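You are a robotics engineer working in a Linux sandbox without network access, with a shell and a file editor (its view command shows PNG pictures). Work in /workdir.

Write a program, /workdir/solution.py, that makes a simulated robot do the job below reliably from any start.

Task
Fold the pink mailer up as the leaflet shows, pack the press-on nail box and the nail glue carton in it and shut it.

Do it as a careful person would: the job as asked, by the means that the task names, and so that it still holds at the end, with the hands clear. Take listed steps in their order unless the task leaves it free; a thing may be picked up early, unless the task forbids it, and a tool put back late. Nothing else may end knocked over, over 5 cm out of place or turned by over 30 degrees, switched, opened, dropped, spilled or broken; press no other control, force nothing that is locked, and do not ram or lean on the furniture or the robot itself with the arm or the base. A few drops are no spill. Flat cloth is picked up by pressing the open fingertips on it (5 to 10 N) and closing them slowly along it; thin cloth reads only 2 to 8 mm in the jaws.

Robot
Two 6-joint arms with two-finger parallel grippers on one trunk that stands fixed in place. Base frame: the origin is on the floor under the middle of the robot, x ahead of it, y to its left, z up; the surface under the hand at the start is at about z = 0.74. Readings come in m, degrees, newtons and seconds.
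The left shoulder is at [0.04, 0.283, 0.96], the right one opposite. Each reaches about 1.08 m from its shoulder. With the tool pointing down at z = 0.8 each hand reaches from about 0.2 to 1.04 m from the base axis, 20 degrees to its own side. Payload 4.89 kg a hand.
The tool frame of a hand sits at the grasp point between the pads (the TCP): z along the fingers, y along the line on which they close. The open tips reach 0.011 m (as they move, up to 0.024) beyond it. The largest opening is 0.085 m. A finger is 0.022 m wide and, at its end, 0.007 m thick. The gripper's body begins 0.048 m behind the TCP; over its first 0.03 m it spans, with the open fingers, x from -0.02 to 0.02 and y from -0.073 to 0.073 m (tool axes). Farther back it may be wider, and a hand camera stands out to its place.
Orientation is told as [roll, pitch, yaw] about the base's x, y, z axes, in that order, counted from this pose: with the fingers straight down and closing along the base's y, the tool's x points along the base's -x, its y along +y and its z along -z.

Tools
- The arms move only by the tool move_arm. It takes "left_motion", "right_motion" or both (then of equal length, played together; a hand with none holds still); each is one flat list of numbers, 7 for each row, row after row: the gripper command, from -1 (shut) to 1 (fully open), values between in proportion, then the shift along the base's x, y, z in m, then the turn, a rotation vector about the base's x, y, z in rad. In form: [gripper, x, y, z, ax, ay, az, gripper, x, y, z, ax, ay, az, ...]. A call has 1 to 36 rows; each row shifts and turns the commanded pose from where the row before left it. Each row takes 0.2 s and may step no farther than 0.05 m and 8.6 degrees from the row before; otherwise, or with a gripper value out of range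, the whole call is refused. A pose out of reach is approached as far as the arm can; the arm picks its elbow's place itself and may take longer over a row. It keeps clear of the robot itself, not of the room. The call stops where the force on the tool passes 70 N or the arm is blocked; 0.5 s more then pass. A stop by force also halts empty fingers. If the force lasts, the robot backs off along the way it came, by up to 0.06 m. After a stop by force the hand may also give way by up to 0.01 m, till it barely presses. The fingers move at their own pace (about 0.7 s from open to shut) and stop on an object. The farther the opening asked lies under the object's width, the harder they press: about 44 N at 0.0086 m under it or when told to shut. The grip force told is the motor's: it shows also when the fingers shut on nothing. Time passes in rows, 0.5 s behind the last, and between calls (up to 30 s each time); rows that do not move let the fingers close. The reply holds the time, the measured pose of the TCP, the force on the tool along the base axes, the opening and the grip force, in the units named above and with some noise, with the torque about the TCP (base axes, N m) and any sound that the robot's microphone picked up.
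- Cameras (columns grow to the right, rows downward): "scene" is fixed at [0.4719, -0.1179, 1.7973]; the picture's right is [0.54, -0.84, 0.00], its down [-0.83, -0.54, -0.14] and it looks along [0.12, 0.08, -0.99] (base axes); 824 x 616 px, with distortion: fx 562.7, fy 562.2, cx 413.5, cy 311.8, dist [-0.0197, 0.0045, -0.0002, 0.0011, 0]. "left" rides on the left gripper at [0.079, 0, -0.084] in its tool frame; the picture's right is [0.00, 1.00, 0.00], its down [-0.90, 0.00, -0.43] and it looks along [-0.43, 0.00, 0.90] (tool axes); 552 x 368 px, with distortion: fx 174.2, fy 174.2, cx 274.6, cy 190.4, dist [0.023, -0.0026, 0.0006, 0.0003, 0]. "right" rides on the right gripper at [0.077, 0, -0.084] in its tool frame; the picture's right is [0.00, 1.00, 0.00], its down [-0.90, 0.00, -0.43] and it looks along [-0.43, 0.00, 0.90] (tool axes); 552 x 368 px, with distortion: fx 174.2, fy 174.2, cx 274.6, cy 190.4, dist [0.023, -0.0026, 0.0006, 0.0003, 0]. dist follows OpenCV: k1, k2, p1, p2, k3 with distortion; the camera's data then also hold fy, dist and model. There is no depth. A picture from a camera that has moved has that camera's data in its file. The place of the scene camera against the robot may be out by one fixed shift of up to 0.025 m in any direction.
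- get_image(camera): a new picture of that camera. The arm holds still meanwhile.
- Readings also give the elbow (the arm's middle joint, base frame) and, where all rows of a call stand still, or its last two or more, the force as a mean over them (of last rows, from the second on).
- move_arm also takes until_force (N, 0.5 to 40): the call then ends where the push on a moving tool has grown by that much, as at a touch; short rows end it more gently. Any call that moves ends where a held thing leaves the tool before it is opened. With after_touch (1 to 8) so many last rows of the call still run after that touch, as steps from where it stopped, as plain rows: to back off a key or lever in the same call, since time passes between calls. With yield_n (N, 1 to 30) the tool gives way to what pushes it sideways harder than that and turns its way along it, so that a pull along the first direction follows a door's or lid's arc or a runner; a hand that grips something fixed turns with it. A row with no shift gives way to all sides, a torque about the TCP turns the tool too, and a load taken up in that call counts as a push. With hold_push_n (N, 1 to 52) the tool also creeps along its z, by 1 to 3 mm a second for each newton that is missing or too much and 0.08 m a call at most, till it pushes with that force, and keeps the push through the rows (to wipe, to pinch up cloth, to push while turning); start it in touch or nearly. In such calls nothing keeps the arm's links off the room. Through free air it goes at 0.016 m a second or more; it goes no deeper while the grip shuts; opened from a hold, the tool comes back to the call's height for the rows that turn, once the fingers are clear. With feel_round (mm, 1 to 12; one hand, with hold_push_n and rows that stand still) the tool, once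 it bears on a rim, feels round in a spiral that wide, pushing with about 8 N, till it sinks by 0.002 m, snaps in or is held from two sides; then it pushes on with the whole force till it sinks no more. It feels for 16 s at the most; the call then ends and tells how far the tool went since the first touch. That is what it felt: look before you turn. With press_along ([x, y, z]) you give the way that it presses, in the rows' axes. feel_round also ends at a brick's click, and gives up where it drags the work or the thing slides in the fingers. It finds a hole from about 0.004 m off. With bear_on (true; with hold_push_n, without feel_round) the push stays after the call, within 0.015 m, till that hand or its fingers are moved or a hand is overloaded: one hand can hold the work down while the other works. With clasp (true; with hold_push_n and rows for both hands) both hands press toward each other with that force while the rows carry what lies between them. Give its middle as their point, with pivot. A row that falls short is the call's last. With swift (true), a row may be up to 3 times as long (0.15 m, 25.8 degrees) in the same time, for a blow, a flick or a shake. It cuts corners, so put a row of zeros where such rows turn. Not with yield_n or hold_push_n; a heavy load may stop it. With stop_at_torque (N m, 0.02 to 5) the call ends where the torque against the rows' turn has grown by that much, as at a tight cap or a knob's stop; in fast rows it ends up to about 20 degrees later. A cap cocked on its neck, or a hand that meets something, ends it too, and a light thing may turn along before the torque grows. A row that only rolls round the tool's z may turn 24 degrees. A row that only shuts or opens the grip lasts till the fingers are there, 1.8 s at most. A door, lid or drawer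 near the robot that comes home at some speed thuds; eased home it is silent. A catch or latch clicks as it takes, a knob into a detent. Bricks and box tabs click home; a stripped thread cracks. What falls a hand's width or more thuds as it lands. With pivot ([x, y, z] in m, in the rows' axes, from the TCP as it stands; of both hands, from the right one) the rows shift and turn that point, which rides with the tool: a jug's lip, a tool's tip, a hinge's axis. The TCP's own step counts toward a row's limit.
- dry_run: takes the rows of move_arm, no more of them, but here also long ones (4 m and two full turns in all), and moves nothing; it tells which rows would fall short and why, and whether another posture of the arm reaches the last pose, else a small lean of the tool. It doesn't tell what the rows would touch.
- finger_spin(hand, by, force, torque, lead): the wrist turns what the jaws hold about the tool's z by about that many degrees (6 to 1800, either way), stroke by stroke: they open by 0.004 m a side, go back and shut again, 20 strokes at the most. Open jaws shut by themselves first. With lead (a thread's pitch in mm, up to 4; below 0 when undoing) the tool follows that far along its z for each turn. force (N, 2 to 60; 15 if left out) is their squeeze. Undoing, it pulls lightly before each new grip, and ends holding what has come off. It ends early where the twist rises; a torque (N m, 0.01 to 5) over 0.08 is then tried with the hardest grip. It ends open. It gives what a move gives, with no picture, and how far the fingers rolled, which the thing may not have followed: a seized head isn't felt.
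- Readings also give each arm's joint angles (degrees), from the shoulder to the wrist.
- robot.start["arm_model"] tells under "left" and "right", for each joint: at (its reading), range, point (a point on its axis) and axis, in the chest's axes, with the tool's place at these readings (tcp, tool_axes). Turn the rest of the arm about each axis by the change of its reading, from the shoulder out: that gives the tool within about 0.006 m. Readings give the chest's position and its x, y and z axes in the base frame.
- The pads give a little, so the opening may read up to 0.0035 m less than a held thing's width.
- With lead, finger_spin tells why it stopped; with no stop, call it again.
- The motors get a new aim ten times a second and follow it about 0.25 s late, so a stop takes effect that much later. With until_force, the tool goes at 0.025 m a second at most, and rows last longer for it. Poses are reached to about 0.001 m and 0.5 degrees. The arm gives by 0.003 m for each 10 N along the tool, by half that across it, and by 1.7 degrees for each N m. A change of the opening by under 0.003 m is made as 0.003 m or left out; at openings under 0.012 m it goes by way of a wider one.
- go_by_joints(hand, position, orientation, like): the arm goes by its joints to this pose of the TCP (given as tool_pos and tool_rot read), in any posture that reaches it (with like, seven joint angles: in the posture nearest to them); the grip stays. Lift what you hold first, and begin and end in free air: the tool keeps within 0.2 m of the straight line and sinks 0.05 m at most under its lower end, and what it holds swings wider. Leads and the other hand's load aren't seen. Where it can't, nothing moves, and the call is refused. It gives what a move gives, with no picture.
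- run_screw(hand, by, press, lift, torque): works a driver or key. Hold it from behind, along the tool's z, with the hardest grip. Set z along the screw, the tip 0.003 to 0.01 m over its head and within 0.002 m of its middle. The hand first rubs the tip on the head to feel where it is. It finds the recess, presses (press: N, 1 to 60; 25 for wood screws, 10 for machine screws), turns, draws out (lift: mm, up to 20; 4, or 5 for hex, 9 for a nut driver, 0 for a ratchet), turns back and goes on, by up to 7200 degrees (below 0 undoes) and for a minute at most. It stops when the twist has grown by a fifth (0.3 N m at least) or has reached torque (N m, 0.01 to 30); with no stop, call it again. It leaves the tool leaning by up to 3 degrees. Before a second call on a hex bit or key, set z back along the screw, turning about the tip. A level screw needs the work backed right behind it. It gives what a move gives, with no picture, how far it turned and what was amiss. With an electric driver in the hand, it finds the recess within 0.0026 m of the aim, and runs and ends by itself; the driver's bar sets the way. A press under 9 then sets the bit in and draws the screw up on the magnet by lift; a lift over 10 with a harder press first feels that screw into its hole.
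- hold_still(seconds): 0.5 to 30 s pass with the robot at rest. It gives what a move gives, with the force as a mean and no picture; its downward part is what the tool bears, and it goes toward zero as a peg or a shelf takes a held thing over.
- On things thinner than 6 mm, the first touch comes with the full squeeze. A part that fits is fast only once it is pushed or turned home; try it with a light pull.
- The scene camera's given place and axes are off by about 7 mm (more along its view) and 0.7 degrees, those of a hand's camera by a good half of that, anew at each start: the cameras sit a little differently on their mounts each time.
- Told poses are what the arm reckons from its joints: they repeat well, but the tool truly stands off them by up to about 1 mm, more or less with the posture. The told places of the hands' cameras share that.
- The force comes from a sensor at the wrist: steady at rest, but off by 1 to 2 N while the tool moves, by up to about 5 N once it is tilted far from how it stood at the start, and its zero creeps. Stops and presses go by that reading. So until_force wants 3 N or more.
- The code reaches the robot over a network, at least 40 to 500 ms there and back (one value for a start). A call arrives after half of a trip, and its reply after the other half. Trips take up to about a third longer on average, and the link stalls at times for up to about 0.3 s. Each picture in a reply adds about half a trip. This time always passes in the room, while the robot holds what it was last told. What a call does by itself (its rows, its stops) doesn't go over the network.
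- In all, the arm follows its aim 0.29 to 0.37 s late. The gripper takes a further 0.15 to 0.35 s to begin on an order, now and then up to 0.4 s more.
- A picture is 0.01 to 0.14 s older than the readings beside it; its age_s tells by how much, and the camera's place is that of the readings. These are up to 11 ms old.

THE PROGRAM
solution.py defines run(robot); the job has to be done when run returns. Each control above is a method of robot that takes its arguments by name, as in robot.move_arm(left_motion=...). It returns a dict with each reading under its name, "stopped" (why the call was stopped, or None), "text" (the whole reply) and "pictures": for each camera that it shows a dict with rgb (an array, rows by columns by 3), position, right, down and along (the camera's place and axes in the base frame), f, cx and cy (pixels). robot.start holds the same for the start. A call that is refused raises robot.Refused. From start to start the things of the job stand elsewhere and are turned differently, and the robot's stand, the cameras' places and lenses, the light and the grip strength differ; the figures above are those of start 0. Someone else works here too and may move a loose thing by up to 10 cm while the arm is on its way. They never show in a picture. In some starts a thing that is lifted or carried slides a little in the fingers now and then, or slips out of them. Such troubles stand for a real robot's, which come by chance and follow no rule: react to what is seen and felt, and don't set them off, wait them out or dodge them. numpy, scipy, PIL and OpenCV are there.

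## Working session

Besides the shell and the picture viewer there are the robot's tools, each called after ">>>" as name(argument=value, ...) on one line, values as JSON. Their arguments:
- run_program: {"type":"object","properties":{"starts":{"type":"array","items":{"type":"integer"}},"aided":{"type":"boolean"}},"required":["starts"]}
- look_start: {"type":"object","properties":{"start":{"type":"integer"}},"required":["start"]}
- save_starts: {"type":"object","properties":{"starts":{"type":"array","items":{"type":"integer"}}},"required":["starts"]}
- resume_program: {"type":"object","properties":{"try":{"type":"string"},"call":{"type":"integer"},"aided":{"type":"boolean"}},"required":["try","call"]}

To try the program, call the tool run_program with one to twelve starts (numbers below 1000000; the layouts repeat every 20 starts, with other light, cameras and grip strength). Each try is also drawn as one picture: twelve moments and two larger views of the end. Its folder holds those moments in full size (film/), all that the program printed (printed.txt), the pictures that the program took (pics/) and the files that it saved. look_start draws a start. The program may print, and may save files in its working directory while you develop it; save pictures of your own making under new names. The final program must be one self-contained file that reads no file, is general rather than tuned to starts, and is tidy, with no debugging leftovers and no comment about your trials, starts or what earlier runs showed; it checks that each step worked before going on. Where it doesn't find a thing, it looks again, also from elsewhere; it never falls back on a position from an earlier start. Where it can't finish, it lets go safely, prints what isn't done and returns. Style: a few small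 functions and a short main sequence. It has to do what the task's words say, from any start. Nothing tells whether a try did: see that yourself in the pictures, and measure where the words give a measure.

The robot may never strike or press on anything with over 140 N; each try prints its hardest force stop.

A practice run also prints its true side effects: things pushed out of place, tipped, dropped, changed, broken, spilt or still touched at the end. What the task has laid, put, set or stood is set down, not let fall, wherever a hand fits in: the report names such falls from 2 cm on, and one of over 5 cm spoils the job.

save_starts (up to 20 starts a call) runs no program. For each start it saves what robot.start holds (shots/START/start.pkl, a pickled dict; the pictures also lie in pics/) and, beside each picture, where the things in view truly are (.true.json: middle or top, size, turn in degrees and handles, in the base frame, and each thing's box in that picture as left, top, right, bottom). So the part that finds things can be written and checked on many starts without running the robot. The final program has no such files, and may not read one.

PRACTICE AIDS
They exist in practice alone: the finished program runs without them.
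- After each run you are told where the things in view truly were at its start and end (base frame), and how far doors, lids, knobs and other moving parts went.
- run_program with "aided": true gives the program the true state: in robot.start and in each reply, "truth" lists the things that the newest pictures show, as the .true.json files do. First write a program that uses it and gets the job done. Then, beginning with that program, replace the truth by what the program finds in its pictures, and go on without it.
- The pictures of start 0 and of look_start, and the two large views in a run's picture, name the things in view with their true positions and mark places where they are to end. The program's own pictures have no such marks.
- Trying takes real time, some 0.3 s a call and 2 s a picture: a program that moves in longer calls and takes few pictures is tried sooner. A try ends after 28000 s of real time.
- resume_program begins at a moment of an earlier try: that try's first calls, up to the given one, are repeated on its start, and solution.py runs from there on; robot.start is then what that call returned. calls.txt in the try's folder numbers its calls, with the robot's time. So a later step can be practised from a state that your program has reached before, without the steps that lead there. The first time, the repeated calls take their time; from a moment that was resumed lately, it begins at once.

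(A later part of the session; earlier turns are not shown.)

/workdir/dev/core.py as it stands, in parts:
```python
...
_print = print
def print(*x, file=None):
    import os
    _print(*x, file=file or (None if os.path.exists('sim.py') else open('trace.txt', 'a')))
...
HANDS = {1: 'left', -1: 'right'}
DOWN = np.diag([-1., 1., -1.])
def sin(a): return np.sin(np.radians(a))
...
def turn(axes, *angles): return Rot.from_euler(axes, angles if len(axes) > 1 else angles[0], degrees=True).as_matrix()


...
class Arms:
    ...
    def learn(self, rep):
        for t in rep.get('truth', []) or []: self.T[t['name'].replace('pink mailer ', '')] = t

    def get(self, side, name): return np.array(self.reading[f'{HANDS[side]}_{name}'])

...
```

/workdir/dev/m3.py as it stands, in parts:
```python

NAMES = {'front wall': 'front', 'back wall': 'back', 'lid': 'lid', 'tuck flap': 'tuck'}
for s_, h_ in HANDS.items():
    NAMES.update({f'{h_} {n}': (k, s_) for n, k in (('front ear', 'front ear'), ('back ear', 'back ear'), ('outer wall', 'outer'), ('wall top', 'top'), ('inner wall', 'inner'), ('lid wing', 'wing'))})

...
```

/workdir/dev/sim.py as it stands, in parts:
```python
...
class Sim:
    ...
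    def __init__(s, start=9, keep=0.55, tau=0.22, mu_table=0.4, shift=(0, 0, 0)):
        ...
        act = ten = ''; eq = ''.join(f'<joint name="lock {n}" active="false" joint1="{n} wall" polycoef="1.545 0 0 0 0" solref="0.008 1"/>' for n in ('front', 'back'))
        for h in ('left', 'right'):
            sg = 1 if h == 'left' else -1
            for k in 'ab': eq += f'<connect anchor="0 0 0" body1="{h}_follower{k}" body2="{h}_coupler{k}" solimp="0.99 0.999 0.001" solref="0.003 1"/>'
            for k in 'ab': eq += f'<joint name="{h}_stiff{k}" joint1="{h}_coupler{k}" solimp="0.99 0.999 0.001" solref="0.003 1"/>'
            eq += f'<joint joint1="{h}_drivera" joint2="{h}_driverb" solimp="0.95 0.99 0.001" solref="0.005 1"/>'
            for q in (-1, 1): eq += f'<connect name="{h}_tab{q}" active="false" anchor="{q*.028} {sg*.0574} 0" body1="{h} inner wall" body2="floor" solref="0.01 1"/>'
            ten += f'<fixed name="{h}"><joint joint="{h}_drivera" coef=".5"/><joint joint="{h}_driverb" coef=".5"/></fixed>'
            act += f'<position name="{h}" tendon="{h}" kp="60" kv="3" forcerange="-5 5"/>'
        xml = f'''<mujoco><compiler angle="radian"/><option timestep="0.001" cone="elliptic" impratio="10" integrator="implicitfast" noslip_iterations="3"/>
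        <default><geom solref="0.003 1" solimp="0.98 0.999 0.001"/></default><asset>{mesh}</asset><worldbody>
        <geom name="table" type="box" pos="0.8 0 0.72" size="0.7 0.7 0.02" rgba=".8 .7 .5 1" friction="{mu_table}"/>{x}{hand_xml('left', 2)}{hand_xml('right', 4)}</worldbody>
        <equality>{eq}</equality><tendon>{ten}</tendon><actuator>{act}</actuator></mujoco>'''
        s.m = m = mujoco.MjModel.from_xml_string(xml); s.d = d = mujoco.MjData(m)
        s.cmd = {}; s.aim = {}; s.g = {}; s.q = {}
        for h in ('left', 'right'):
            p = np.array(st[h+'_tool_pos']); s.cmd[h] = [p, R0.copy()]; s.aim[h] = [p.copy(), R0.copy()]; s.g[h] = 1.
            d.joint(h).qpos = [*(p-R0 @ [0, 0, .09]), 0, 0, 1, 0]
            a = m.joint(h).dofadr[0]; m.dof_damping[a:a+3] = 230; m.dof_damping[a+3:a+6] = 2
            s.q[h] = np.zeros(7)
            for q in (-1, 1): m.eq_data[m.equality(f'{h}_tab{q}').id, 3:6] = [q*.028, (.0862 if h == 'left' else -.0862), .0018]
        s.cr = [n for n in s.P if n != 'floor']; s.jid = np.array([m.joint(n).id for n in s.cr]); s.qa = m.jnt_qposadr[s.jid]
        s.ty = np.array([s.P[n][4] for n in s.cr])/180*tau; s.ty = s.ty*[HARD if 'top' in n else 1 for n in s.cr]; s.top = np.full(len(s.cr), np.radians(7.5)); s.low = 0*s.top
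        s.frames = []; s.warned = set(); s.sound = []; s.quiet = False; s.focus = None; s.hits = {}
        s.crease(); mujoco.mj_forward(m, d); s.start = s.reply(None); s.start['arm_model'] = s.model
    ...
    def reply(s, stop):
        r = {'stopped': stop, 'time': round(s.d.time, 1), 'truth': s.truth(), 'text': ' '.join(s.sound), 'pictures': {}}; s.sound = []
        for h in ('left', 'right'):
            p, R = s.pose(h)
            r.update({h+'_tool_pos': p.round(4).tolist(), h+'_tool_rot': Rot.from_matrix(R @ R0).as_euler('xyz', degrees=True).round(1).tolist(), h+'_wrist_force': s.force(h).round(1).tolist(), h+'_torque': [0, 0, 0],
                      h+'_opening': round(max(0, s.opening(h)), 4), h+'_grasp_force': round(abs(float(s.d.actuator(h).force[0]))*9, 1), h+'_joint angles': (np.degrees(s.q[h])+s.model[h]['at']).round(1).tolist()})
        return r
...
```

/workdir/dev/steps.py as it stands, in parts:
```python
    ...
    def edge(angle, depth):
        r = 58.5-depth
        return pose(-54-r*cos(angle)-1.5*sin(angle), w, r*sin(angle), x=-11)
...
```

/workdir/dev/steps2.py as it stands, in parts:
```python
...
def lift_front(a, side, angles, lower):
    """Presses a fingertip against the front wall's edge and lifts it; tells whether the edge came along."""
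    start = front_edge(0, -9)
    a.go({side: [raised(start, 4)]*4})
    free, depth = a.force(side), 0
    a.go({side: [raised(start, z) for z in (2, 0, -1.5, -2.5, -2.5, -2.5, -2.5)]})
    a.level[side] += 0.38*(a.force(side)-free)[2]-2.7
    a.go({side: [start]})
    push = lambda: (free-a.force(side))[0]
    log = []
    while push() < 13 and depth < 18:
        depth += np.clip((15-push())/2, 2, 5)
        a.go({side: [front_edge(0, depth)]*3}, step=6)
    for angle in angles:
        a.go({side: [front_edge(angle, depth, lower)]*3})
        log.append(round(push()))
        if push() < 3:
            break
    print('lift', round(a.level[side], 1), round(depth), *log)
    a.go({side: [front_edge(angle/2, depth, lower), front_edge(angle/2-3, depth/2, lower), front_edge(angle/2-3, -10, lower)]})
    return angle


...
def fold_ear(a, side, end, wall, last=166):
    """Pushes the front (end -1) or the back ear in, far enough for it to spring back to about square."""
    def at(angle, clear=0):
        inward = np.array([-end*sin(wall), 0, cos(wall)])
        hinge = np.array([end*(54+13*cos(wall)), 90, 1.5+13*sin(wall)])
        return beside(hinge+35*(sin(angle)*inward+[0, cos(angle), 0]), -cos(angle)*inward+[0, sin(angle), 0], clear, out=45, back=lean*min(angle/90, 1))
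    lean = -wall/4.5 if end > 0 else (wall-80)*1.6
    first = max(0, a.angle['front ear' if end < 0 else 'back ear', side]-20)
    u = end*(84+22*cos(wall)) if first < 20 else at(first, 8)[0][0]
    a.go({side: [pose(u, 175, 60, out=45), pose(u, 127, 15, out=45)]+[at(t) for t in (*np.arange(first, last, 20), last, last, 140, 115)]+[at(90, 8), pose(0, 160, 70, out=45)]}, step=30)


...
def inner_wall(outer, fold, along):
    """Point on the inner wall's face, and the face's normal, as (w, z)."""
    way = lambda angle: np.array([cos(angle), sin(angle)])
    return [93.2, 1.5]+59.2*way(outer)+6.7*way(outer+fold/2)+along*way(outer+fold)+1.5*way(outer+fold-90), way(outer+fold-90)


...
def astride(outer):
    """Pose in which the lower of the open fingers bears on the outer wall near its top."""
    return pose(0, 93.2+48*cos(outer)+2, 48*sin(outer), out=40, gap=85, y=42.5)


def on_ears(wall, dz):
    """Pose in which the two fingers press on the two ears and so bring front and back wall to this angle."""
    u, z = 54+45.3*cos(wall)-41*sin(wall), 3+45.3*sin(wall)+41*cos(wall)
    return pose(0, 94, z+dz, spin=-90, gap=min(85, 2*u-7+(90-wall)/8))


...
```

View /workdir/view/a.png

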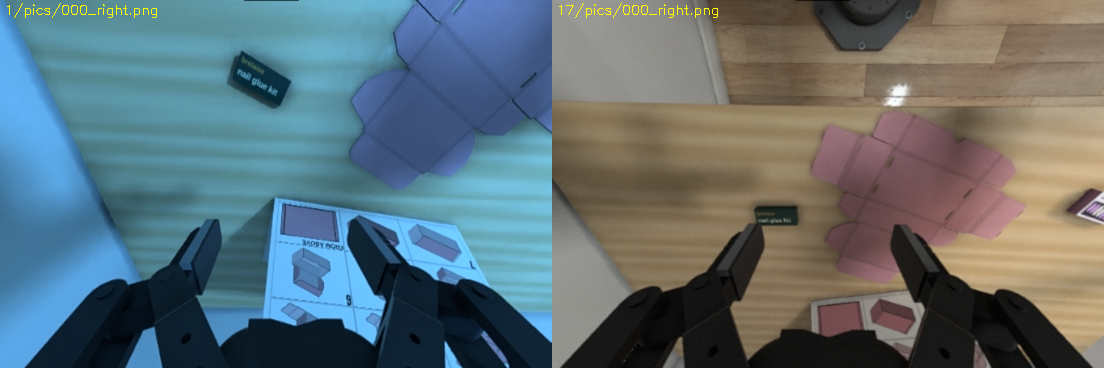

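```bash
cd /workdir/dev; cat > see.py <<'E'


def both_halves(half):
    return half+[(u, -v) for u, v in half[::-1]]


def blank():
    """The blank's panels, each with its parent, a point and the axis of its crease, and its outline."""
    panels = {
        'floor': (None, (0, 0), (0, 0), both_halves([(-54, 93), (54, 93)])),
        'front': ('floor', (-54, 0), (0, 1), both_halves([(-112.5, 10), (-112.5, 90), (-54, 90)])),
        'back': ('floor', (54, 0), (0, -1), both_halves([(54, 90), (113, 90)])),
        'lid': ('back', (113, 0), (0, -1), both_halves([(113, 82), (217.6, 82)])),
        'tuck': ('lid', (217.6, 0), (0, -1), both_halves([(217.6, 76), (252, 76), (259, 74.6), (264.7, 70.7), (268.6, 65), (270, 58)]))}
    ear = [(57, 90), (57, 135), (60, 138), (95, 138), (109, 112), (111, 90)]
    for s in HANDS:
        for name, parent, crease, outline in (
                ('front ear', 'front', 90, [(-u, v) for u, v in ear]),
                ('back ear', 'back', 90, ear),
                ('outer', 'floor', 93.2, [(-55.5, 93.2), (-55.5, 152.4), (55.5, 152.4), (55.5, 93.2)]),
                ('top', ('outer', s), 152.4, [(-52, 152.4), (-52, 159.1), (52, 159.1), (52, 152.4)]),
                ('inner', ('top', s), 159.1, [(-51, 159.1), (-48.5, 216.7), (48.5, 216.7), (51, 159.1)]),
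                ('wing', 'lid', 82, [(116, 82), (120, 94), (128, 106), (143, 120), (162, 131), (196, 131), (212, 82)])):
            panels[name, s] = parent, (0, s*crease), (s, 0), [(u, s*v) for u, v in outline]
    return panels


def rim(outline):
    """Points along an outline; with each, a second one farther along and a third one outside."""
    corners, points = np.array(outline, float), []
    for p, q in zip(corners, np.roll(corners, -1, 0)):
        length = np.linalg.norm(q-p)
        along = (q-p)/length
        outward = np.array([along[1], -along[0]])*np.sign((p-corners.mean(0)) @ [along[1], -along[0]])
        count = int(length/6+0.3)
        points += [p+(q-p)*(k+0.5)/count+[[0, 0], along, outward] for k in range(count)]
    return np.array(points)


PANELS = blank()
CREASES = list(PANELS)[1:]
RIMS = {name: rim(panel[3]) for name, panel in PANELS.items()}
MOUNTS = [('mount', s, i) for s in HANDS for i in range(6)]


def frames(state):
    """Turn and shift that take each panel from the flat blank to where it is."""
    R = turn('yz', -state['tilt'], state['yaw'])
    placed = {None: (R, np.array([state['x'], state['y'], TABLE+1.5+54*sin(abs(state['tilt']))]))}
    for name, (parent, point, axis, _) in PANELS.items():
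        R, t = placed[parent]
        point, bend = np.append(point, 0), cv2.Rodrigues(np.radians(state.get(name, 0))*np.append(axis, 0.))[0]
        placed[name] = R @ bend, t+R @ (point-bend @ point)
    return placed


class View:
    """A hand camera's picture, with its colours balanced on the table's wood."""
    def __init__(self, picture, side, tool):
        self.picture, self.side = picture, side
        self.centre, self.axes = np.array(picture['position'])*1000, np.array([picture[k] for k in ('right', 'down', 'along')])
        self.clear = np.ones(picture['rgb'].shape[:2], np.uint8)
        for part in GRIPPER:
            corners = [(x*i, y, z) for x, y, z in part for i in (-1, 1)]
            cv2.fillConvexPoly(self.clear, cv2.convexHull(self.project({}, tool[0]+corners @ tool[1].T).astype(np.int32)), 0)
        rgb = cv2.GaussianBlur(picture['rgb'].astype(np.float32), (0, 0), 0.8)
        lit = rgb[(self.clear > 0) & (rgb.sum(2) > np.median(rgb.sum(2)))]
        pinkness = np.log(lit+4) @ [1, -2, 1]
        wood = lit[pinkness < np.percentile(pinkness, 35)].mean(0)
        self.rgb = rgb*np.float32(WOOD/wood)
        self.pink = self.rgb @ np.float32([1, -2, 1])
        self.evidence = np.clip((np.log(self.rgb+4) @ np.float32([1, -2, 1])-0.17)/0.12, -1, 1)*self.clear

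    def project(self, state, points):
        mount = np.array([state.get(('mount', self.side, i), 0) for i in range(6)])
        q = (points-self.centre) @ self.axes.T @ cv2.Rodrigues(np.radians(mount[3:]))[0]+mount[:3]
        x, y = np.moveaxis(np.clip(q[..., :2]/np.maximum(q[..., 2:], 1), -4, 4), -1, 0)
        (k1, k2, p1, p2, _), r = self.picture['dist'], np.minimum(x*x+y*y, 5)
        k = 1+r*(k1+r*k2)
        x, y = x*k+2*p1*x*y+p2*(r+2*x*x), y*k+p1*(r+2*y*y)+2*p2*x*y
        return np.stack([self.picture['f']*x+self.picture['cx'], self.picture['fy']*y+self.picture['cy']], -1)

    def on_face(self, state, frame, points):
        """Pixels of these points of a panel, taken on the face that it turns toward the camera."""
        R, t = frame
        return self.project(state, points @ R[:, :2].T+t+R[:, 2]*np.clip(R[:, 2] @ (self.centre-t), -1.5, 1.5))

    def fill(self, polygons):
        mask = np.zeros_like(self.clear)
        for polygon in polygons:
            cv2.fillConvexPoly(mask, np.int32(polygon*8), 1, shift=3)
        return mask

    def silhouette(self, state, placed):
        return self.fill(self.on_face(state, placed[name], np.array(panel[3])) for name, panel in PANELS.items())

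    def edges(self, state, placed, reach):
        """Which rim points lie on the silhouette, their normals, and where the pink ends across each."""
        at, along, outside = np.concatenate([self.on_face(state, placed[name], points) for name, points in RIMS.items()]).transpose(1, 0, 2)
        normal = (along-at)[:, ::-1]*[1, -1]
        normal *= np.sign(np.sum(normal*(outside-at), 1, keepdims=True))/np.linalg.norm(normal, axis=1, keepdims=True)
        free = np.float32(self.clear > self.silhouette(state, placed))
        chosen = np.flatnonzero(across(free, at, normal, np.array([2, 3.5])).min(1) > 0.5)
        at, normal, offsets = at[chosen], normal[chosen], np.arange(-reach-2, reach+2.1, 0.5)
        if not len(chosen):
            return chosen, normal, at, chosen > 0
        profile = across(self.evidence, at, normal, offsets)
        drop = np.minimum(profile[:, :-8], -profile[:, 8:])+(profile[:, 3:-5]-profile[:, 5:-3])/2
        best = np.argmax(drop-abs(offsets[4:-4])*0.7/reach, 1)
        at = at+normal*offsets[best+4, None]
        found = drop[np.arange(len(at)), best] > 0.7
        for _ in range(2):
            profile = across(self.pink, at, normal, np.arange(-2.5, 2.6, 0.5))
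            share = (profile[:, 1:-1]-profile[:, -1:])/np.maximum(profile[:, :1]-profile[:, -1:], 3)
            at = at+normal*(np.clip(share, 0, 1).sum(1, keepdims=True)-4.5)/2
        return chosen, normal, at, found


def across(image, at, normal, offsets):
    return cv2.remap(image, np.float32(at[:, None]+normal[:, None]*offsets[:, None]), None, cv2.INTER_LINEAR)


def cover(views, state):
    """Pink pixels less other pixels inside the mailer's silhouettes."""
    placed = frames(state)
    return sum(view.evidence[view.silhouette(state, placed) > 0].sum() for view in views)


def refine(views, state, leeway, reaches=(12, 8, 5, 3, 3, 2)):
    """Fits the values named in leeway to the pink's edges; also gives the share of the outline that then fits."""
    keys, start, spread = list(leeway), state, np.array(list(leeway.values()), float)
    for reach in reaches:
        edges = [view.edges(state, frames(state), reach) for view in views]
        def misses(state):
            placed, gaps = frames(state), []
            for view, (chosen, normal, at, _) in zip(views, edges):
                points = np.concatenate([view.on_face(state, placed[name], points[:, 0]) for name, points in RIMS.items()])
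                gaps.append(np.sum((points[chosen]-at)*normal, 1))
            return np.concatenate(gaps)
        miss, found = misses(state), np.concatenate([edge[3] for edge in edges])
        slopes = np.array([(misses({**state, key: state[key]+0.05})-miss)/0.05 for key in keys])
        weight, strayed = found/(1+(3*miss/reach)**2), np.array([state[key]-start[key] for key in keys])
        change = np.linalg.solve(slopes*weight @ slopes.T+np.diag(spread**-2), slopes*weight @ miss+strayed/spread**2)
        state = {**state, **{key: state[key]-step for key, step in zip(keys, change)}}
    return state, np.sum(found & (abs(miss) < 1.5))/max(len(miss), 50)


TABLE = 740
WOOD = np.array([185, 148, 100])
GRIPPER = [[(13, 40*s, 14), (13, 53*s, 14), (16, 38*s, -25), (16, 66*s, -25)] for s in HANDS] + \
          [[(22, 38*s, -25), (22, 76*s, -25), (22, 8*s, -70), (22, 76*s, -70)] for s in HANDS] + [[(34, -40, -60), (34, 40, -60), (34, -40, -80), (34, 40, -80)]]
E
cat > vt.py <<'E'
import pickle, glob, time, sys
exec(open('/workdir/dev/core.py').read().replace('def print(', 'def print_(')); exec(open('/workdir/dev/see.py').read())
NAMES = {'front wall': 'front', 'back wall': 'back', 'lid': 'lid', 'tuck flap': 'tuck'}
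for s_, h_ in HANDS.items():
    NAMES.update({f'{h_} {n}': (k, s_) for n, k in (('front ear', 'front ear'), ('back ear', 'back ear'), ('outer wall', 'outer'), ('wall top', 'top'), ('inner wall', 'inner'), ('lid wing', 'wing'))})
def short(k): return k[0].upper() if isinstance(k, str) and k in PANELS and k != 'tuck' else k if isinstance(k, str) else 'lr'[k[1] < 0]+''.join(w[0] for w in k[0].split()).upper()
def load(run):
    looks = []
    for f in sorted(glob.glob(f'/workdir/runs/{run}/log*.pkl')):
        r = pickle.load(open(f, 'rb')); side = 1 if r['cam'] == 'left' else -1
        if r['cam'] == 'scene': continue
        rd = r['reading']; tool = np.array(rd[r['cam']+'_tool_pos'])*1000, turn('xyz', *rd[r['cam']+'_tool_rot']) @ DOWN
        if not (looks and looks[-1]['tag'] == r['tag'] and looks[-1]['time'] == rd['time']):
            looks.append(dict(tag=r['tag'], time=rd['time'], views=[], truth={}, things={}, expected=dict(r['angle'], x=r['origin'][0], y=r['origin'][1], yaw=np.degrees(np.arctan2(r['axes'][1, 0], r['axes'][0, 0])), tilt=0), n=f.split('log')[1][:2]))
        L = looks[-1]; L['views'].append(View(r['pic'], side, tool))
        for t in r['truth'] or []:
            n = t['name'].replace('pink mailer ', ''); L['things'][n] = t
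            if n == 'pink mailer': L['truth'].update(x=t['centre'][0]*1000, y=t['centre'][1]*1000, yaw=t['yaw']+90, tilt=t['tilt'])
            if n in NAMES: L['truth'][NAMES[n]] = t['now']
    return looks
def draw(view, state, text='', ev=False, zoom=1, crop=None):
    im = np.clip(view.rgb*1.1, 0, 255).astype(np.uint8)[..., ::-1].copy() if not ev else np.repeat(np.uint8(127+127*view.evidence)[..., None], 3, 2)
    im = cv2.resize(im, None, fx=zoom, fy=zoom, interpolation=cv2.INTER_CUBIC); placed = frames(state); Z = lambda p: np.int32(((p+.5)*zoom-.5)*8)
    for name, panel in PANELS.items(): cv2.polylines(im, [Z(view.on_face(state, placed[name], np.array(panel[3])))], True, (255, 255, 0), 1, cv2.LINE_AA, 3)
    ch, nm, at, found = view.edges(state, placed, 3)
    for p, f in zip(at, found): cv2.circle(im, tuple(Z(p)), 10, (0, 255, 0) if f else (0, 0, 255), -1, cv2.LINE_AA, 3)
    for c in cv2.findContours(cv2.resize(1-view.clear, None, fx=zoom, fy=zoom), cv2.RETR_LIST, 1)[0]: cv2.polylines(im, [c], True, (0, 200, 255))
    if crop: im = im[int(crop[1]*zoom):int(crop[3]*zoom), int(crop[0]*zoom):int(crop[2]*zoom)].copy()
    cv2.putText(im, text, (4, 14), 0, .5, (0, 255, 255), 1); return im
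def sheet(ims, n):
    ims = ims+[ims[0]*0]*(-len(ims) % n); cv2.imwrite('/workdir/view/a.png', np.vstack([np.hstack(ims[i:i+n]) for i in range(0, len(ims), n)]))
def calibrate(looks):
    st = {**{k: 0. for k in CREASES+MOUNTS}, **looks[2]['truth']}
    return refine([v for L in looks[:3] for v in L['views']], st, {'x': 30, 'y': 30, 'yaw': 10, **{k: 2.5 if k[2] < 3 else .3 for k in MOUNTS}})
E
cat > /tmp/c.py <<'E'
exec(open('/workdir/dev/vt.py').read())
for s in (0,4,7,9,11,18):
    looks=load(f'030_start{s}'); t=time.time(); st,q=calibrate(looks); T=looks[2]['truth']
    print(s, f'{time.time()-t:.1f}s q{q:.2f}', [round(float(st[k]-T[k]),1) for k in ('x','y','yaw')], [round(float(st[k]),1) for k in MOUNTS])
    if s==7: sheet([draw(v,st,L['tag'],zoom=1.5) for L in looks[:2] for v in L['views']],2)
E
python3 /tmp/c.py
```

```text
0 0.7s q0.91 [0.8, -1.2, 0.3] [3.5, -6.9, -6.3, -0.0, -0.4, 0.3, -0.1, 0.2, -5.3, -0.0, 0.4, -0.1]
4 0.7s q0.95 [-0.9, 0.6, 0.4] [-2.2, -2.5, 3.7, 0.3, -0.2, -0.2, -1.1, 1.6, 2.2, -0.1, 0.3, -0.6]
7 0.7s q0.96 [-1.8, -0.4, 0.2] [1.2, -1.5, 0.2, -0.2, 0.0, -0.4, -0.6, -1.0, -5.6, -0.1, -0.0, -0.0]
9 0.7s q0.94 [-0.5, 0.1, -0.1] [-0.3, 0.3, 4.0, -0.1, -0.5, -0.2, 2.9, -1.4, 2.2, 0.2, 0.1, -0.2]
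11 0.7s q0.96 [1.7, -0.0, -0.0] [-0.2, -0.8, -16.4, -0.1, -0.3, -0.3, 2.5, -1.9, 16.2, -0.2, 0.3, -0.2]
18 0.7s q0.96 [-1.3, 0.4, 0.1] [-2.0, -2.2, -0.4, -0.2, 0.4, 0.1, -0.1, -2.0, 5.0, 0.2, 0.0, 0.6]
```

View /workdir/view/a.png

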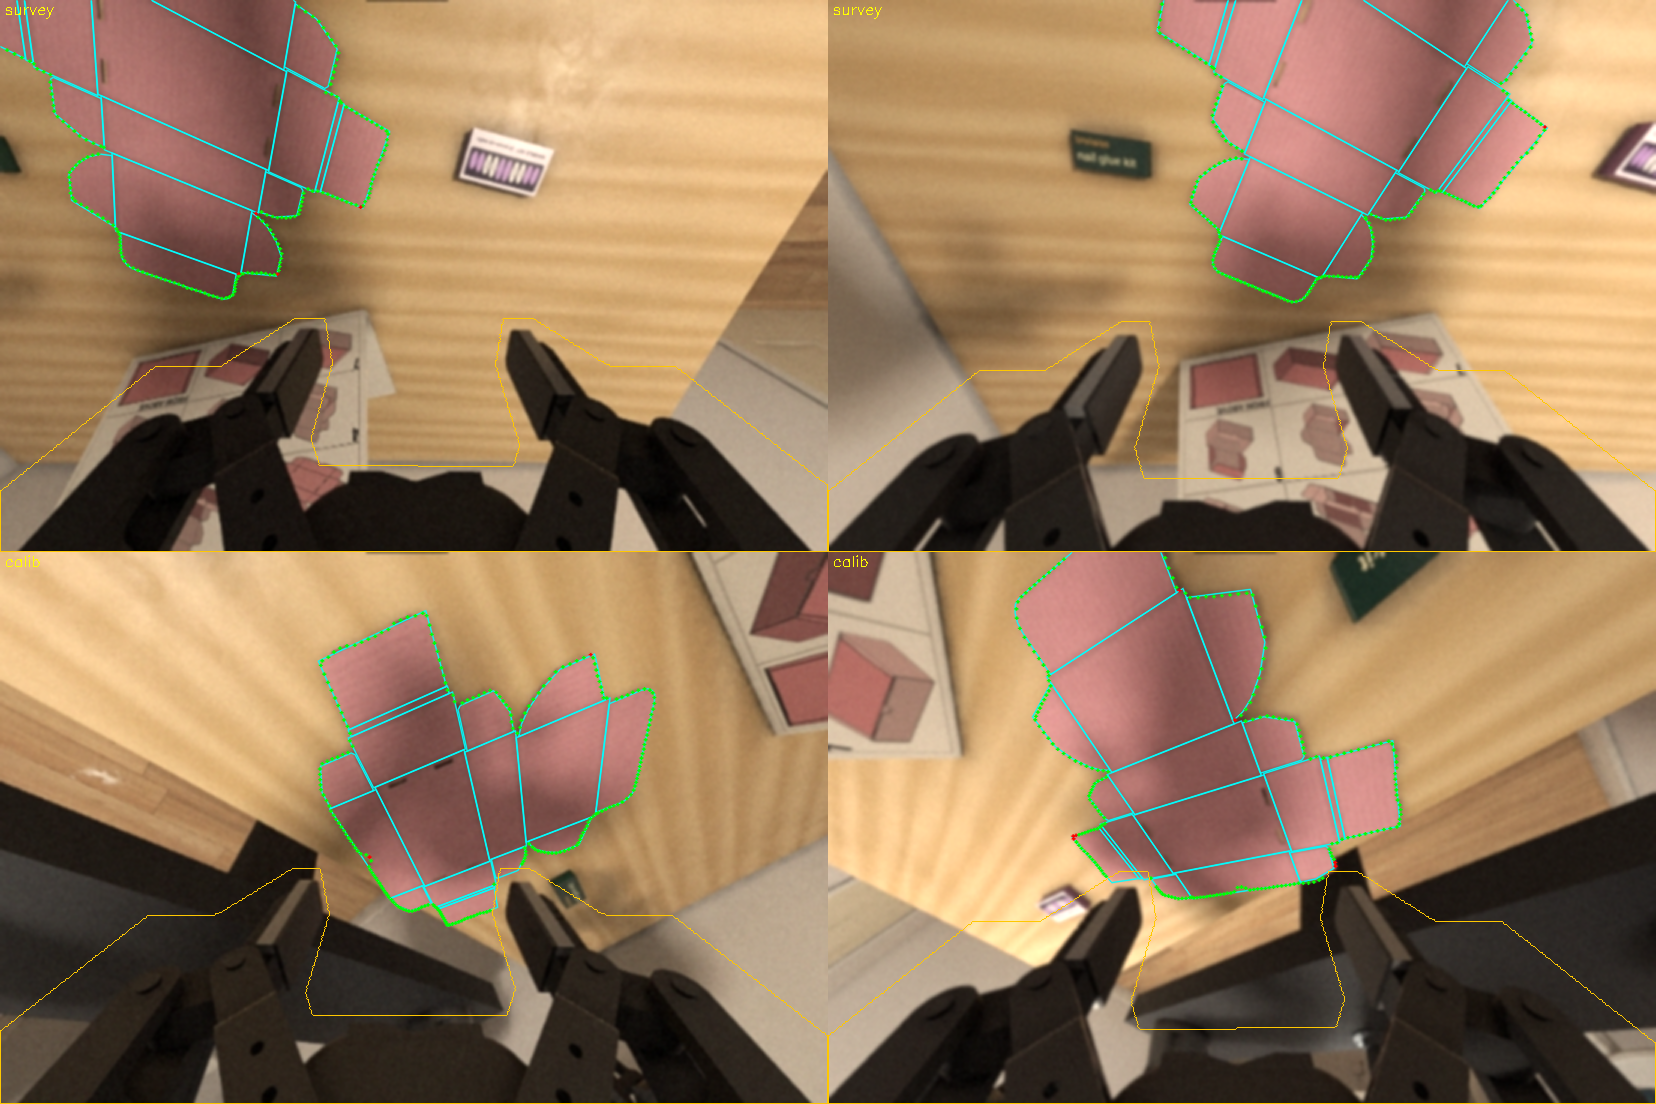

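```bash
cd /workdir/dev; cat > /tmp/c.py <<'E'
exec(open('/workdir/dev/vt.py').read())
old=View.project
def proj(self,state,points):
    p=old(self,state,points); c=np.array([self.picture['cx'],self.picture['cy']]); return c+(p-c)*(1+state.get(('f',self.side),0)/100)+[state.get(('cx',self.side),0),state.get(('cy',self.side),0)]
View.project=proj
names=[n for n,p in RIMS.items() for _ in p]; P=np.concatenate(list(RIMS.values())); R={}
for s in (0,4,7,9,11,18):
    looks=load(f'030_start{s}'); T=looks[2]['truth']; V=[v for L in looks[:3] for v in L['views']]
    for extra in ({}, {('f',1):2,('f',-1):2}, {(k,i):2 for k in ('f','cx','cy') for i in (1,-1)}):
        st={**{k: 0. for k in CREASES+MOUNTS+list(extra)}, **T}
        st,q=refine(V, st, {'x': 30, 'y': 30, 'yaw': 10, **{k: (3,3,8,.3,.3,.3)[k[2]] for k in MOUNTS}, **extra})
        pl=frames(st); ms=[]
        for v in V:
            ch,nm,at,f=v.edges(st,pl,2); pts=np.concatenate([v.on_face(st,pl[n],p) for n,p in RIMS.items()])[ch]
            m=np.sum((at-pts[:,0])*nm,1); sc=np.sum((pts[:,2]-pts[:,0])*nm,1); ms+=list(m[f])
            if not extra:
                for i,a,b,c in zip(ch,m,sc,f):
                    if c: R.setdefault(i,[]).append((a/b,b*b))
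        print(s, f'q{q:.2f} rms {np.std(ms):.3f} mean {np.mean(ms):.2f}', [round(float(st[k]-T[k]),1) for k in ('x','y','yaw')], [round(float(st[k]),1) for k in MOUNTS+list(extra)])
last=None
for i in sorted(R):
    if names[i]!=last: print('\n',names[i],end=' '); last=names[i]
    a=np.array(R[i]); print(f'({P[i,0,0]:.0f},{P[i,0,1]:.0f}){np.average(a[:,0],weights=a[:,1]):+.1f}',end=' ') if len(a)>5 and i%2==0 else 0
E
python3 /tmp/c.py
```

```text
0 q0.91 rms 0.638 mean 0.15 [0.8, -1.2, 0.3] [3.6, -7.1, -6.3, 0.0, -0.4, 0.3, -0.1, 0.1, -5.3, -0.0, 0.4, -0.1]
0 q0.91 rms 0.640 mean 0.14 [0.7, -1.3, 0.3] [3.9, -7.2, -8.0, 0.0, -0.4, 0.3, -0.0, 0.3, -4.6, -0.1, 0.4, -0.1, -0.6, 0.2]
0 q0.91 rms 0.631 mean 0.13 [0.8, -1.2, 0.3] [3.1, -7.1, -7.8, 0.0, -0.4, 0.3, 1.1, 0.8, -6.4, 0.0, 0.3, -0.0, -0.5, -0.2, 0.5, -1.1, 0.1, -0.4]
4 q0.95 rms 0.507 mean 0.06 [-0.9, 0.6, 0.4] [-2.1, -2.5, 3.8, 0.3, -0.1, -0.2, -1.1, 1.7, 2.2, -0.1, 0.3, -0.6]
4 q0.95 rms 0.507 mean 0.06 [-0.9, 0.5, 0.4] [-2.1, -2.6, 3.3, 0.3, -0.1, -0.3, -1.1, 1.7, 2.6, -0.1, 0.3, -0.6, -0.1, 0.1]
4 q0.95 rms 0.512 mean 0.06 [-0.9, 0.5, 0.5] [-1.1, -2.2, 3.0, 0.3, -0.1, -0.3, -0.2, 1.9, 1.6, 0.1, 0.2, -0.6, -0.2, -0.1, -0.6, -0.7, -0.1, -0.5]
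7 q0.96 rms 0.530 mean 0.14 [-1.8, -0.4, 0.2] [1.2, -1.6, 0.2, -0.2, 0.1, -0.4, -0.7, -1.1, -5.7, -0.0, -0.0, -0.0]
7 q0.96 rms 0.530 mean 0.13 [-1.9, -0.5, 0.2] [1.2, -1.6, -0.4, -0.2, 0.1, -0.4, -0.6, -1.1, -5.5, -0.0, -0.0, -0.1, -0.2, 0.1]
7 q0.96 rms 0.532 mean 0.13 [-1.8, -0.4, 0.2] [1.1, -1.3, -2.0, 0.0, 0.1, -0.4, -0.6, -0.5, -7.9, 0.2, -0.0, -0.1, -0.6, -0.5, 0.2, -0.2, -0.8, -1.1]
9 q0.94 rms 0.549 mean 0.10 [-0.5, 0.2, -0.1] [-0.3, 0.4, 4.1, -0.1, -0.5, -0.2, 3.0, -1.4, 2.2, 0.2, 0.1, -0.2]
9 q0.94 rms 0.549 mean 0.09 [-0.5, 0.1, -0.1] [-0.3, 0.4, 3.9, -0.1, -0.5, -0.2, 2.9, -1.4, 1.9, 0.2, 0.1, -0.2, -0.1, -0.1]
9 q0.95 rms 0.540 mean 0.09 [-0.5, 0.2, -0.1] [-0.1, 0.7, 2.3, 0.1, -0.5, -0.2, 3.8, -1.1, 1.3, 0.3, 0.1, -0.2, -0.4, -0.2, -0.0, -0.6, -0.7, -0.3]
11 q0.96 rms 0.523 mean 0.13 [1.7, -0.0, -0.0] [-0.2, -0.9, -16.6, -0.1, -0.3, -0.3, 2.4, -1.7, 16.5, -0.2, 0.3, -0.2]
11 q0.96 rms 0.530 mean 0.11 [1.7, 0.1, -0.1] [-0.2, -0.9, -17.9, -0.1, -0.3, -0.3, 2.3, -2.4, 12.9, -0.1, 0.2, -0.1, -0.4, -1.1]
11 q0.96 rms 0.530 mean 0.11 [1.7, 0.1, -0.1] [-0.1, -1.0, -17.3, -0.2, -0.3, -0.3, 2.2, -1.3, 9.1, 0.3, 0.2, -0.1, -0.3, -2.0, -0.1, -0.1, 0.3, -1.6]
18 q0.96 rms 0.509 mean 0.07 [-1.3, 0.4, 0.1] [-2.1, -2.2, -0.4, -0.2, 0.4, 0.1, -0.1, -2.0, 5.0, 0.2, 0.0, 0.6]
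18 q0.96 rms 0.509 mean 0.08 [-1.3, 0.4, 0.1] [-2.0, -2.4, -0.9, -0.2, 0.4, 0.1, -0.1, -1.9, 5.8, 0.2, 0.0, 0.6, -0.2, 0.2]
18 q0.97 rms 0.505 mean 0.07 [-1.3, 0.3, 0.2] [-1.3, -1.6, -3.2, 0.0, 0.4, 0.1, 0.4, -1.7, 4.4, 0.4, -0.0, 0.6, -0.7, -0.1, -0.3, -0.4, -1.0, -0.5]

 front (-112,13)-0.5 (-112,25)+0.0 (-112,38)-0.1 (-112,50)-0.0 (-112,62)-0.0 (-112,75)-0.1 (-112,87)-0.2 (-112,-81)-0.1 (-112,-68)-0.1 (-112,-56)-0.1 (-112,-44)-0.0 (-112,-32)-0.0 (-112,-19)-0.1 (-112,7)-5.8 
 back 
 lid (218,79)+0.0 (218,-79)+0.2 
 tuck (226,76)+1.2 (238,76)+1.0 (249,76)+0.8 (262,73)-0.6 (269,62)-0.4 (270,49)+0.2 (270,37)+0.2 (270,24)+0.3 (270,12)+0.2 (270,0)+0.2 (270,-12)+0.2 (270,-24)+0.3 (270,-37)+0.3 (270,-49)+0.1 (269,-62)-0.4 (262,-73)-0.7 (249,-76)+1.0 (238,-76)+1.2 (226,-76)+1.3 
 ('front ear', 1) (-69,138)+1.4 (-80,138)+1.5 (-92,138)+1.3 (-99,130)+0.6 (-105,120)+0.8 (-109,108)-0.1 (-111,94)-0.2 
 ('back ear', 1) (63,138)+1.0 (75,138)+1.3 (86,138)+1.3 (96,135)+0.7 (102,125)+1.1 (108,115)+0.9 (110,101)+0.0 
 ('outer', 1) (-56,149)-0.7 (52,152)-0.1 (56,144)-0.2 
 ('top', 1) 
 ('inner', 1) (-51,169)-0.2 (-50,182)-0.3 (-49,194)-0.3 (-49,207)-0.4 (-45,217)-0.8 (-33,217)+1.3 (-21,217)+1.1 (-9,217)-0.9 (3,217)-0.9 (15,217)-0.7 (27,217)+1.2 (39,217)-0.3 (49,214)-0.4 (49,201)+0.1 (50,188)+0.2 (50,175)+0.3 (51,162)+0.3 
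 ('wing', 1) (122,97)+1.2 (130,108)+1.2 (140,118)+0.8 (152,126)+1.2 (165,131)+0.6 (179,131)+0.7 (193,131)-0.0 (199,122)-1.9 (203,110)-1.6 (207,97)-1.3 (211,85)-0.7 
 ('front ear', -1) (-69,-138)+1.6 (-80,-138)+1.7 (-92,-138)+1.5 (-99,-130)+0.6 (-105,-120)+0.8 (-109,-108)-0.1 (-111,-94)-0.3 
 ('back ear', -1) (63,-138)+1.0 (75,-138)+1.4 (86,-138)+1.4 (96,-135)+0.8 (102,-125)+1.1 (108,-115)+1.1 (110,-101)+0.2 
 ('outer', -1) (-56,-149)-0.7 (52,-152)-0.2 (56,-144)+0.0 
 ('top', -1) 
 ('inner', -1) (-51,-169)-0.1 (-50,-182)-0.2 (-49,-194)-0.3 (-49,-207)-0.4 (-45,-217)-0.6 (-33,-217)+1.4 (-21,-217)+1.3 (-9,-217)-0.7 (3,-217)-0.7 (15,-217)-0.6 (27,-217)+1.4 (39,-217)-0.2 (49,-214)-0.2 (49,-201)+0.2 (50,-188)+0.3 (50,-175)+0.3 (51,-162)+0.4 
 ('wing', -1) (122,-97)+1.2 (130,-108)+1.1 (140,-118)+0.8 (152,-126)+1.2 (165,-131)+0.6 (179,-131)+0.6 (193,-131)-0.2 (199,-122)-1.8 (203,-110)-1.5 (207,-97)-1.1 (211,-85)-0.5 
```

```bash
cd /workdir/dev; python3 - <<'E'
s=open('see.py').read()
s=s.replace("[(217.6, 76), (252, 76), (259, 74.6), (264.7, 70.7), (268.6, 65), (270, 58)]","[(217.6, 77.1), (249, 77), (257, 75.3), (264, 70.8), (268.6, 64), (270.2, 56)]")
s=s.replace("ear = [(57, 90), (57, 135), (60, 138), (95, 138), (109, 112), (111, 90)]","ear = [(57, 90), (57, 136), (60, 139.4), (95, 139.4), (109.5, 113.5), (110.7, 90)]")
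s=s.replace("[(-51, 159.1), (-48.5, 216.7), (48.5, 216.7), (51, 159.1)]","[(-51, 159.1), (-48.3, 216.6), (48.3, 216.6), (51, 159.1)]")
s=s.replace("[(116, 82), (120, 94), (128, 106), (143, 120), (162, 131), (196, 131), (212, 82)]","[(115.5, 82), (119, 94.5), (127, 106.8), (142.4, 120.8), (162, 131.8), (194, 131.2), (211.6, 82)]")
s=s.replace("[[(13, 40*s, 14), (13, 53*s, 14), (16, 38*s, -25), (16, 66*s, -25)]","[[(13, 40*s, 14), (13, 53*s, 14), (15, 38*s, -25), (15, 58*s, -25)]").replace("[[(22, 38*s, -25), (22, 76*s, -25), (22, 8*s, -70), (22, 76*s, -70)]","[[(18, 38*s, -25), (18, 68*s, -30), (22, 8*s, -70), (18, 76*s, -70)]")
open('see.py','w').write(s)
s=open('/tmp/c.py').read().replace("({}, {('f',1):2,('f',-1):2}, {(k,i):2 for k in ('f','cx','cy') for i in (1,-1)})","({},)")
s=s.replace("ms+=list(m[f])","ms+=list(m[f]); print(f'{np.std(m[f]):.2f}',end=' ')")
open('/tmp/c.py','w').write(s)
E
python3 /tmp/c.py | cut -c1-330 | head -16
```

```text
0.30 0.32 0.67 0.39 0.42 0.44 0 q0.95 rms 0.447 mean 0.09 [0.9, -1.2, 0.3] [3.0, -7.4, -6.1, 0.0, -0.5, 0.3, -0.0, 0.3, -4.9, -0.1, 0.4, -0.0]
0.29 0.33 0.40 0.34 0.31 0.22 4 q0.96 rms 0.321 mean 0.01 [-0.7, 0.4, 0.4] [-1.9, -1.6, 4.3, 0.1, -0.1, -0.2, -1.2, 1.5, 2.7, -0.0, 0.2, -0.5]
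0.30 0.27 0.34 0.43 0.30 0.30 7 q0.97 rms 0.336 mean 0.07 [-1.7, -0.5, 0.2] [0.7, -1.8, 0.5, -0.2, -0.0, -0.4, -0.6, -0.8, -5.3, -0.1, -0.0, -0.0]
0.35 0.25 0.35 0.43 0.41 0.35 9 q0.96 rms 0.366 mean 0.05 [-0.4, 0.1, -0.1] [-0.3, 0.6, 4.5, -0.1, -0.5, -0.2, 3.6, -1.2, 2.5, 0.2, 0.2, -0.1]
0.30 0.28 0.44 0.44 0.24 0.27 11 q0.97 rms 0.346 mean 0.07 [1.8, -0.2, 0.0] [-0.5, -1.2, -16.2, -0.1, -0.3, -0.3, 2.6, -1.0, 16.9, -0.3, 0.3, -0.2]
0.30 0.28 0.42 0.37 0.32 0.30 18 q0.98 rms 0.338 mean 0.03 [-1.1, 0.4, 0.0] [-2.4, -1.3, 0.1, -0.3, 0.4, 0.1, -0.2, -1.8, 5.4, 0.2, 0.0, 0.7]

 front (-112,13)-0.3 (-112,25)+0.2 (-112,38)+0.1 (-112,50)+0.2 (-112,62)+0.2 (-112,75)+0.1 (-112,87)+0.0 (-110,-90)+0.7 (-112,-81)+0.1 (-112,-68)+0.1 (-112,-56)+0.2 (-112,-44)+0.2 (-112,-32)+0.2 (-112,-19)+0.1 (-112,-7)-5.5 (-112,7)-6.0 
 back 
 lid (218,79)+0.2 (218,-79)+0.3 (208,-82)+1.8 
 tuck (227,77)+0.3 (240,77)+0.3 (253,76)+0.1 (266,67)-0.1 (270,53)+0.1 (270,40)+0.1 (270,28)+0.2 (270,16)+0.2 (270,3)+0.1 (270,-9)+0.2 (270,-22)+0.1 (270,-34)+0.2 (270,-47)+0.1 (269,-60)-0.1 (260,-73)-0.1 (246,-77)+0.4 (233,-77)+0.3 (221,-77)+0.6 
 ('front ear', 1) (-69,139)+0.4 (-80,139)+0.4 (-92,139)+0.2 (-99,132)+0.1 (-105,121)+0.2 (-110,111)-0.4 (-110,99)-0.1 
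 ('back ear', 1) (69,139)+0.3 (80,139)+0.3 (92,139)+0.1 (99,132)+0.3 (105,121)+0.3 (110,111)-0.3 (110,99)-0.1 
 ('outer', 1) (-56,149)-0.5 (52,152)+0.1 (56,144)-0.2 
 ('top', 1) 
 ('inner', 1) (-51,169)-0.0 (-50,181)-0.1 (-49,194)-0.0 (-49,207)-0.1 (-45,217)-0.5 (-33,217)+1.6 (-21,217)+1.4 (-9,217)-0.5 (3,217)-0.5 (15,217)-0.3 (27,217)+1.6 (39,217)+0.1 (48,213)-0.1 (49,201)+0.2 (50,188)+0.3 (50,175)+0.3 (51,162)+0.3 
```

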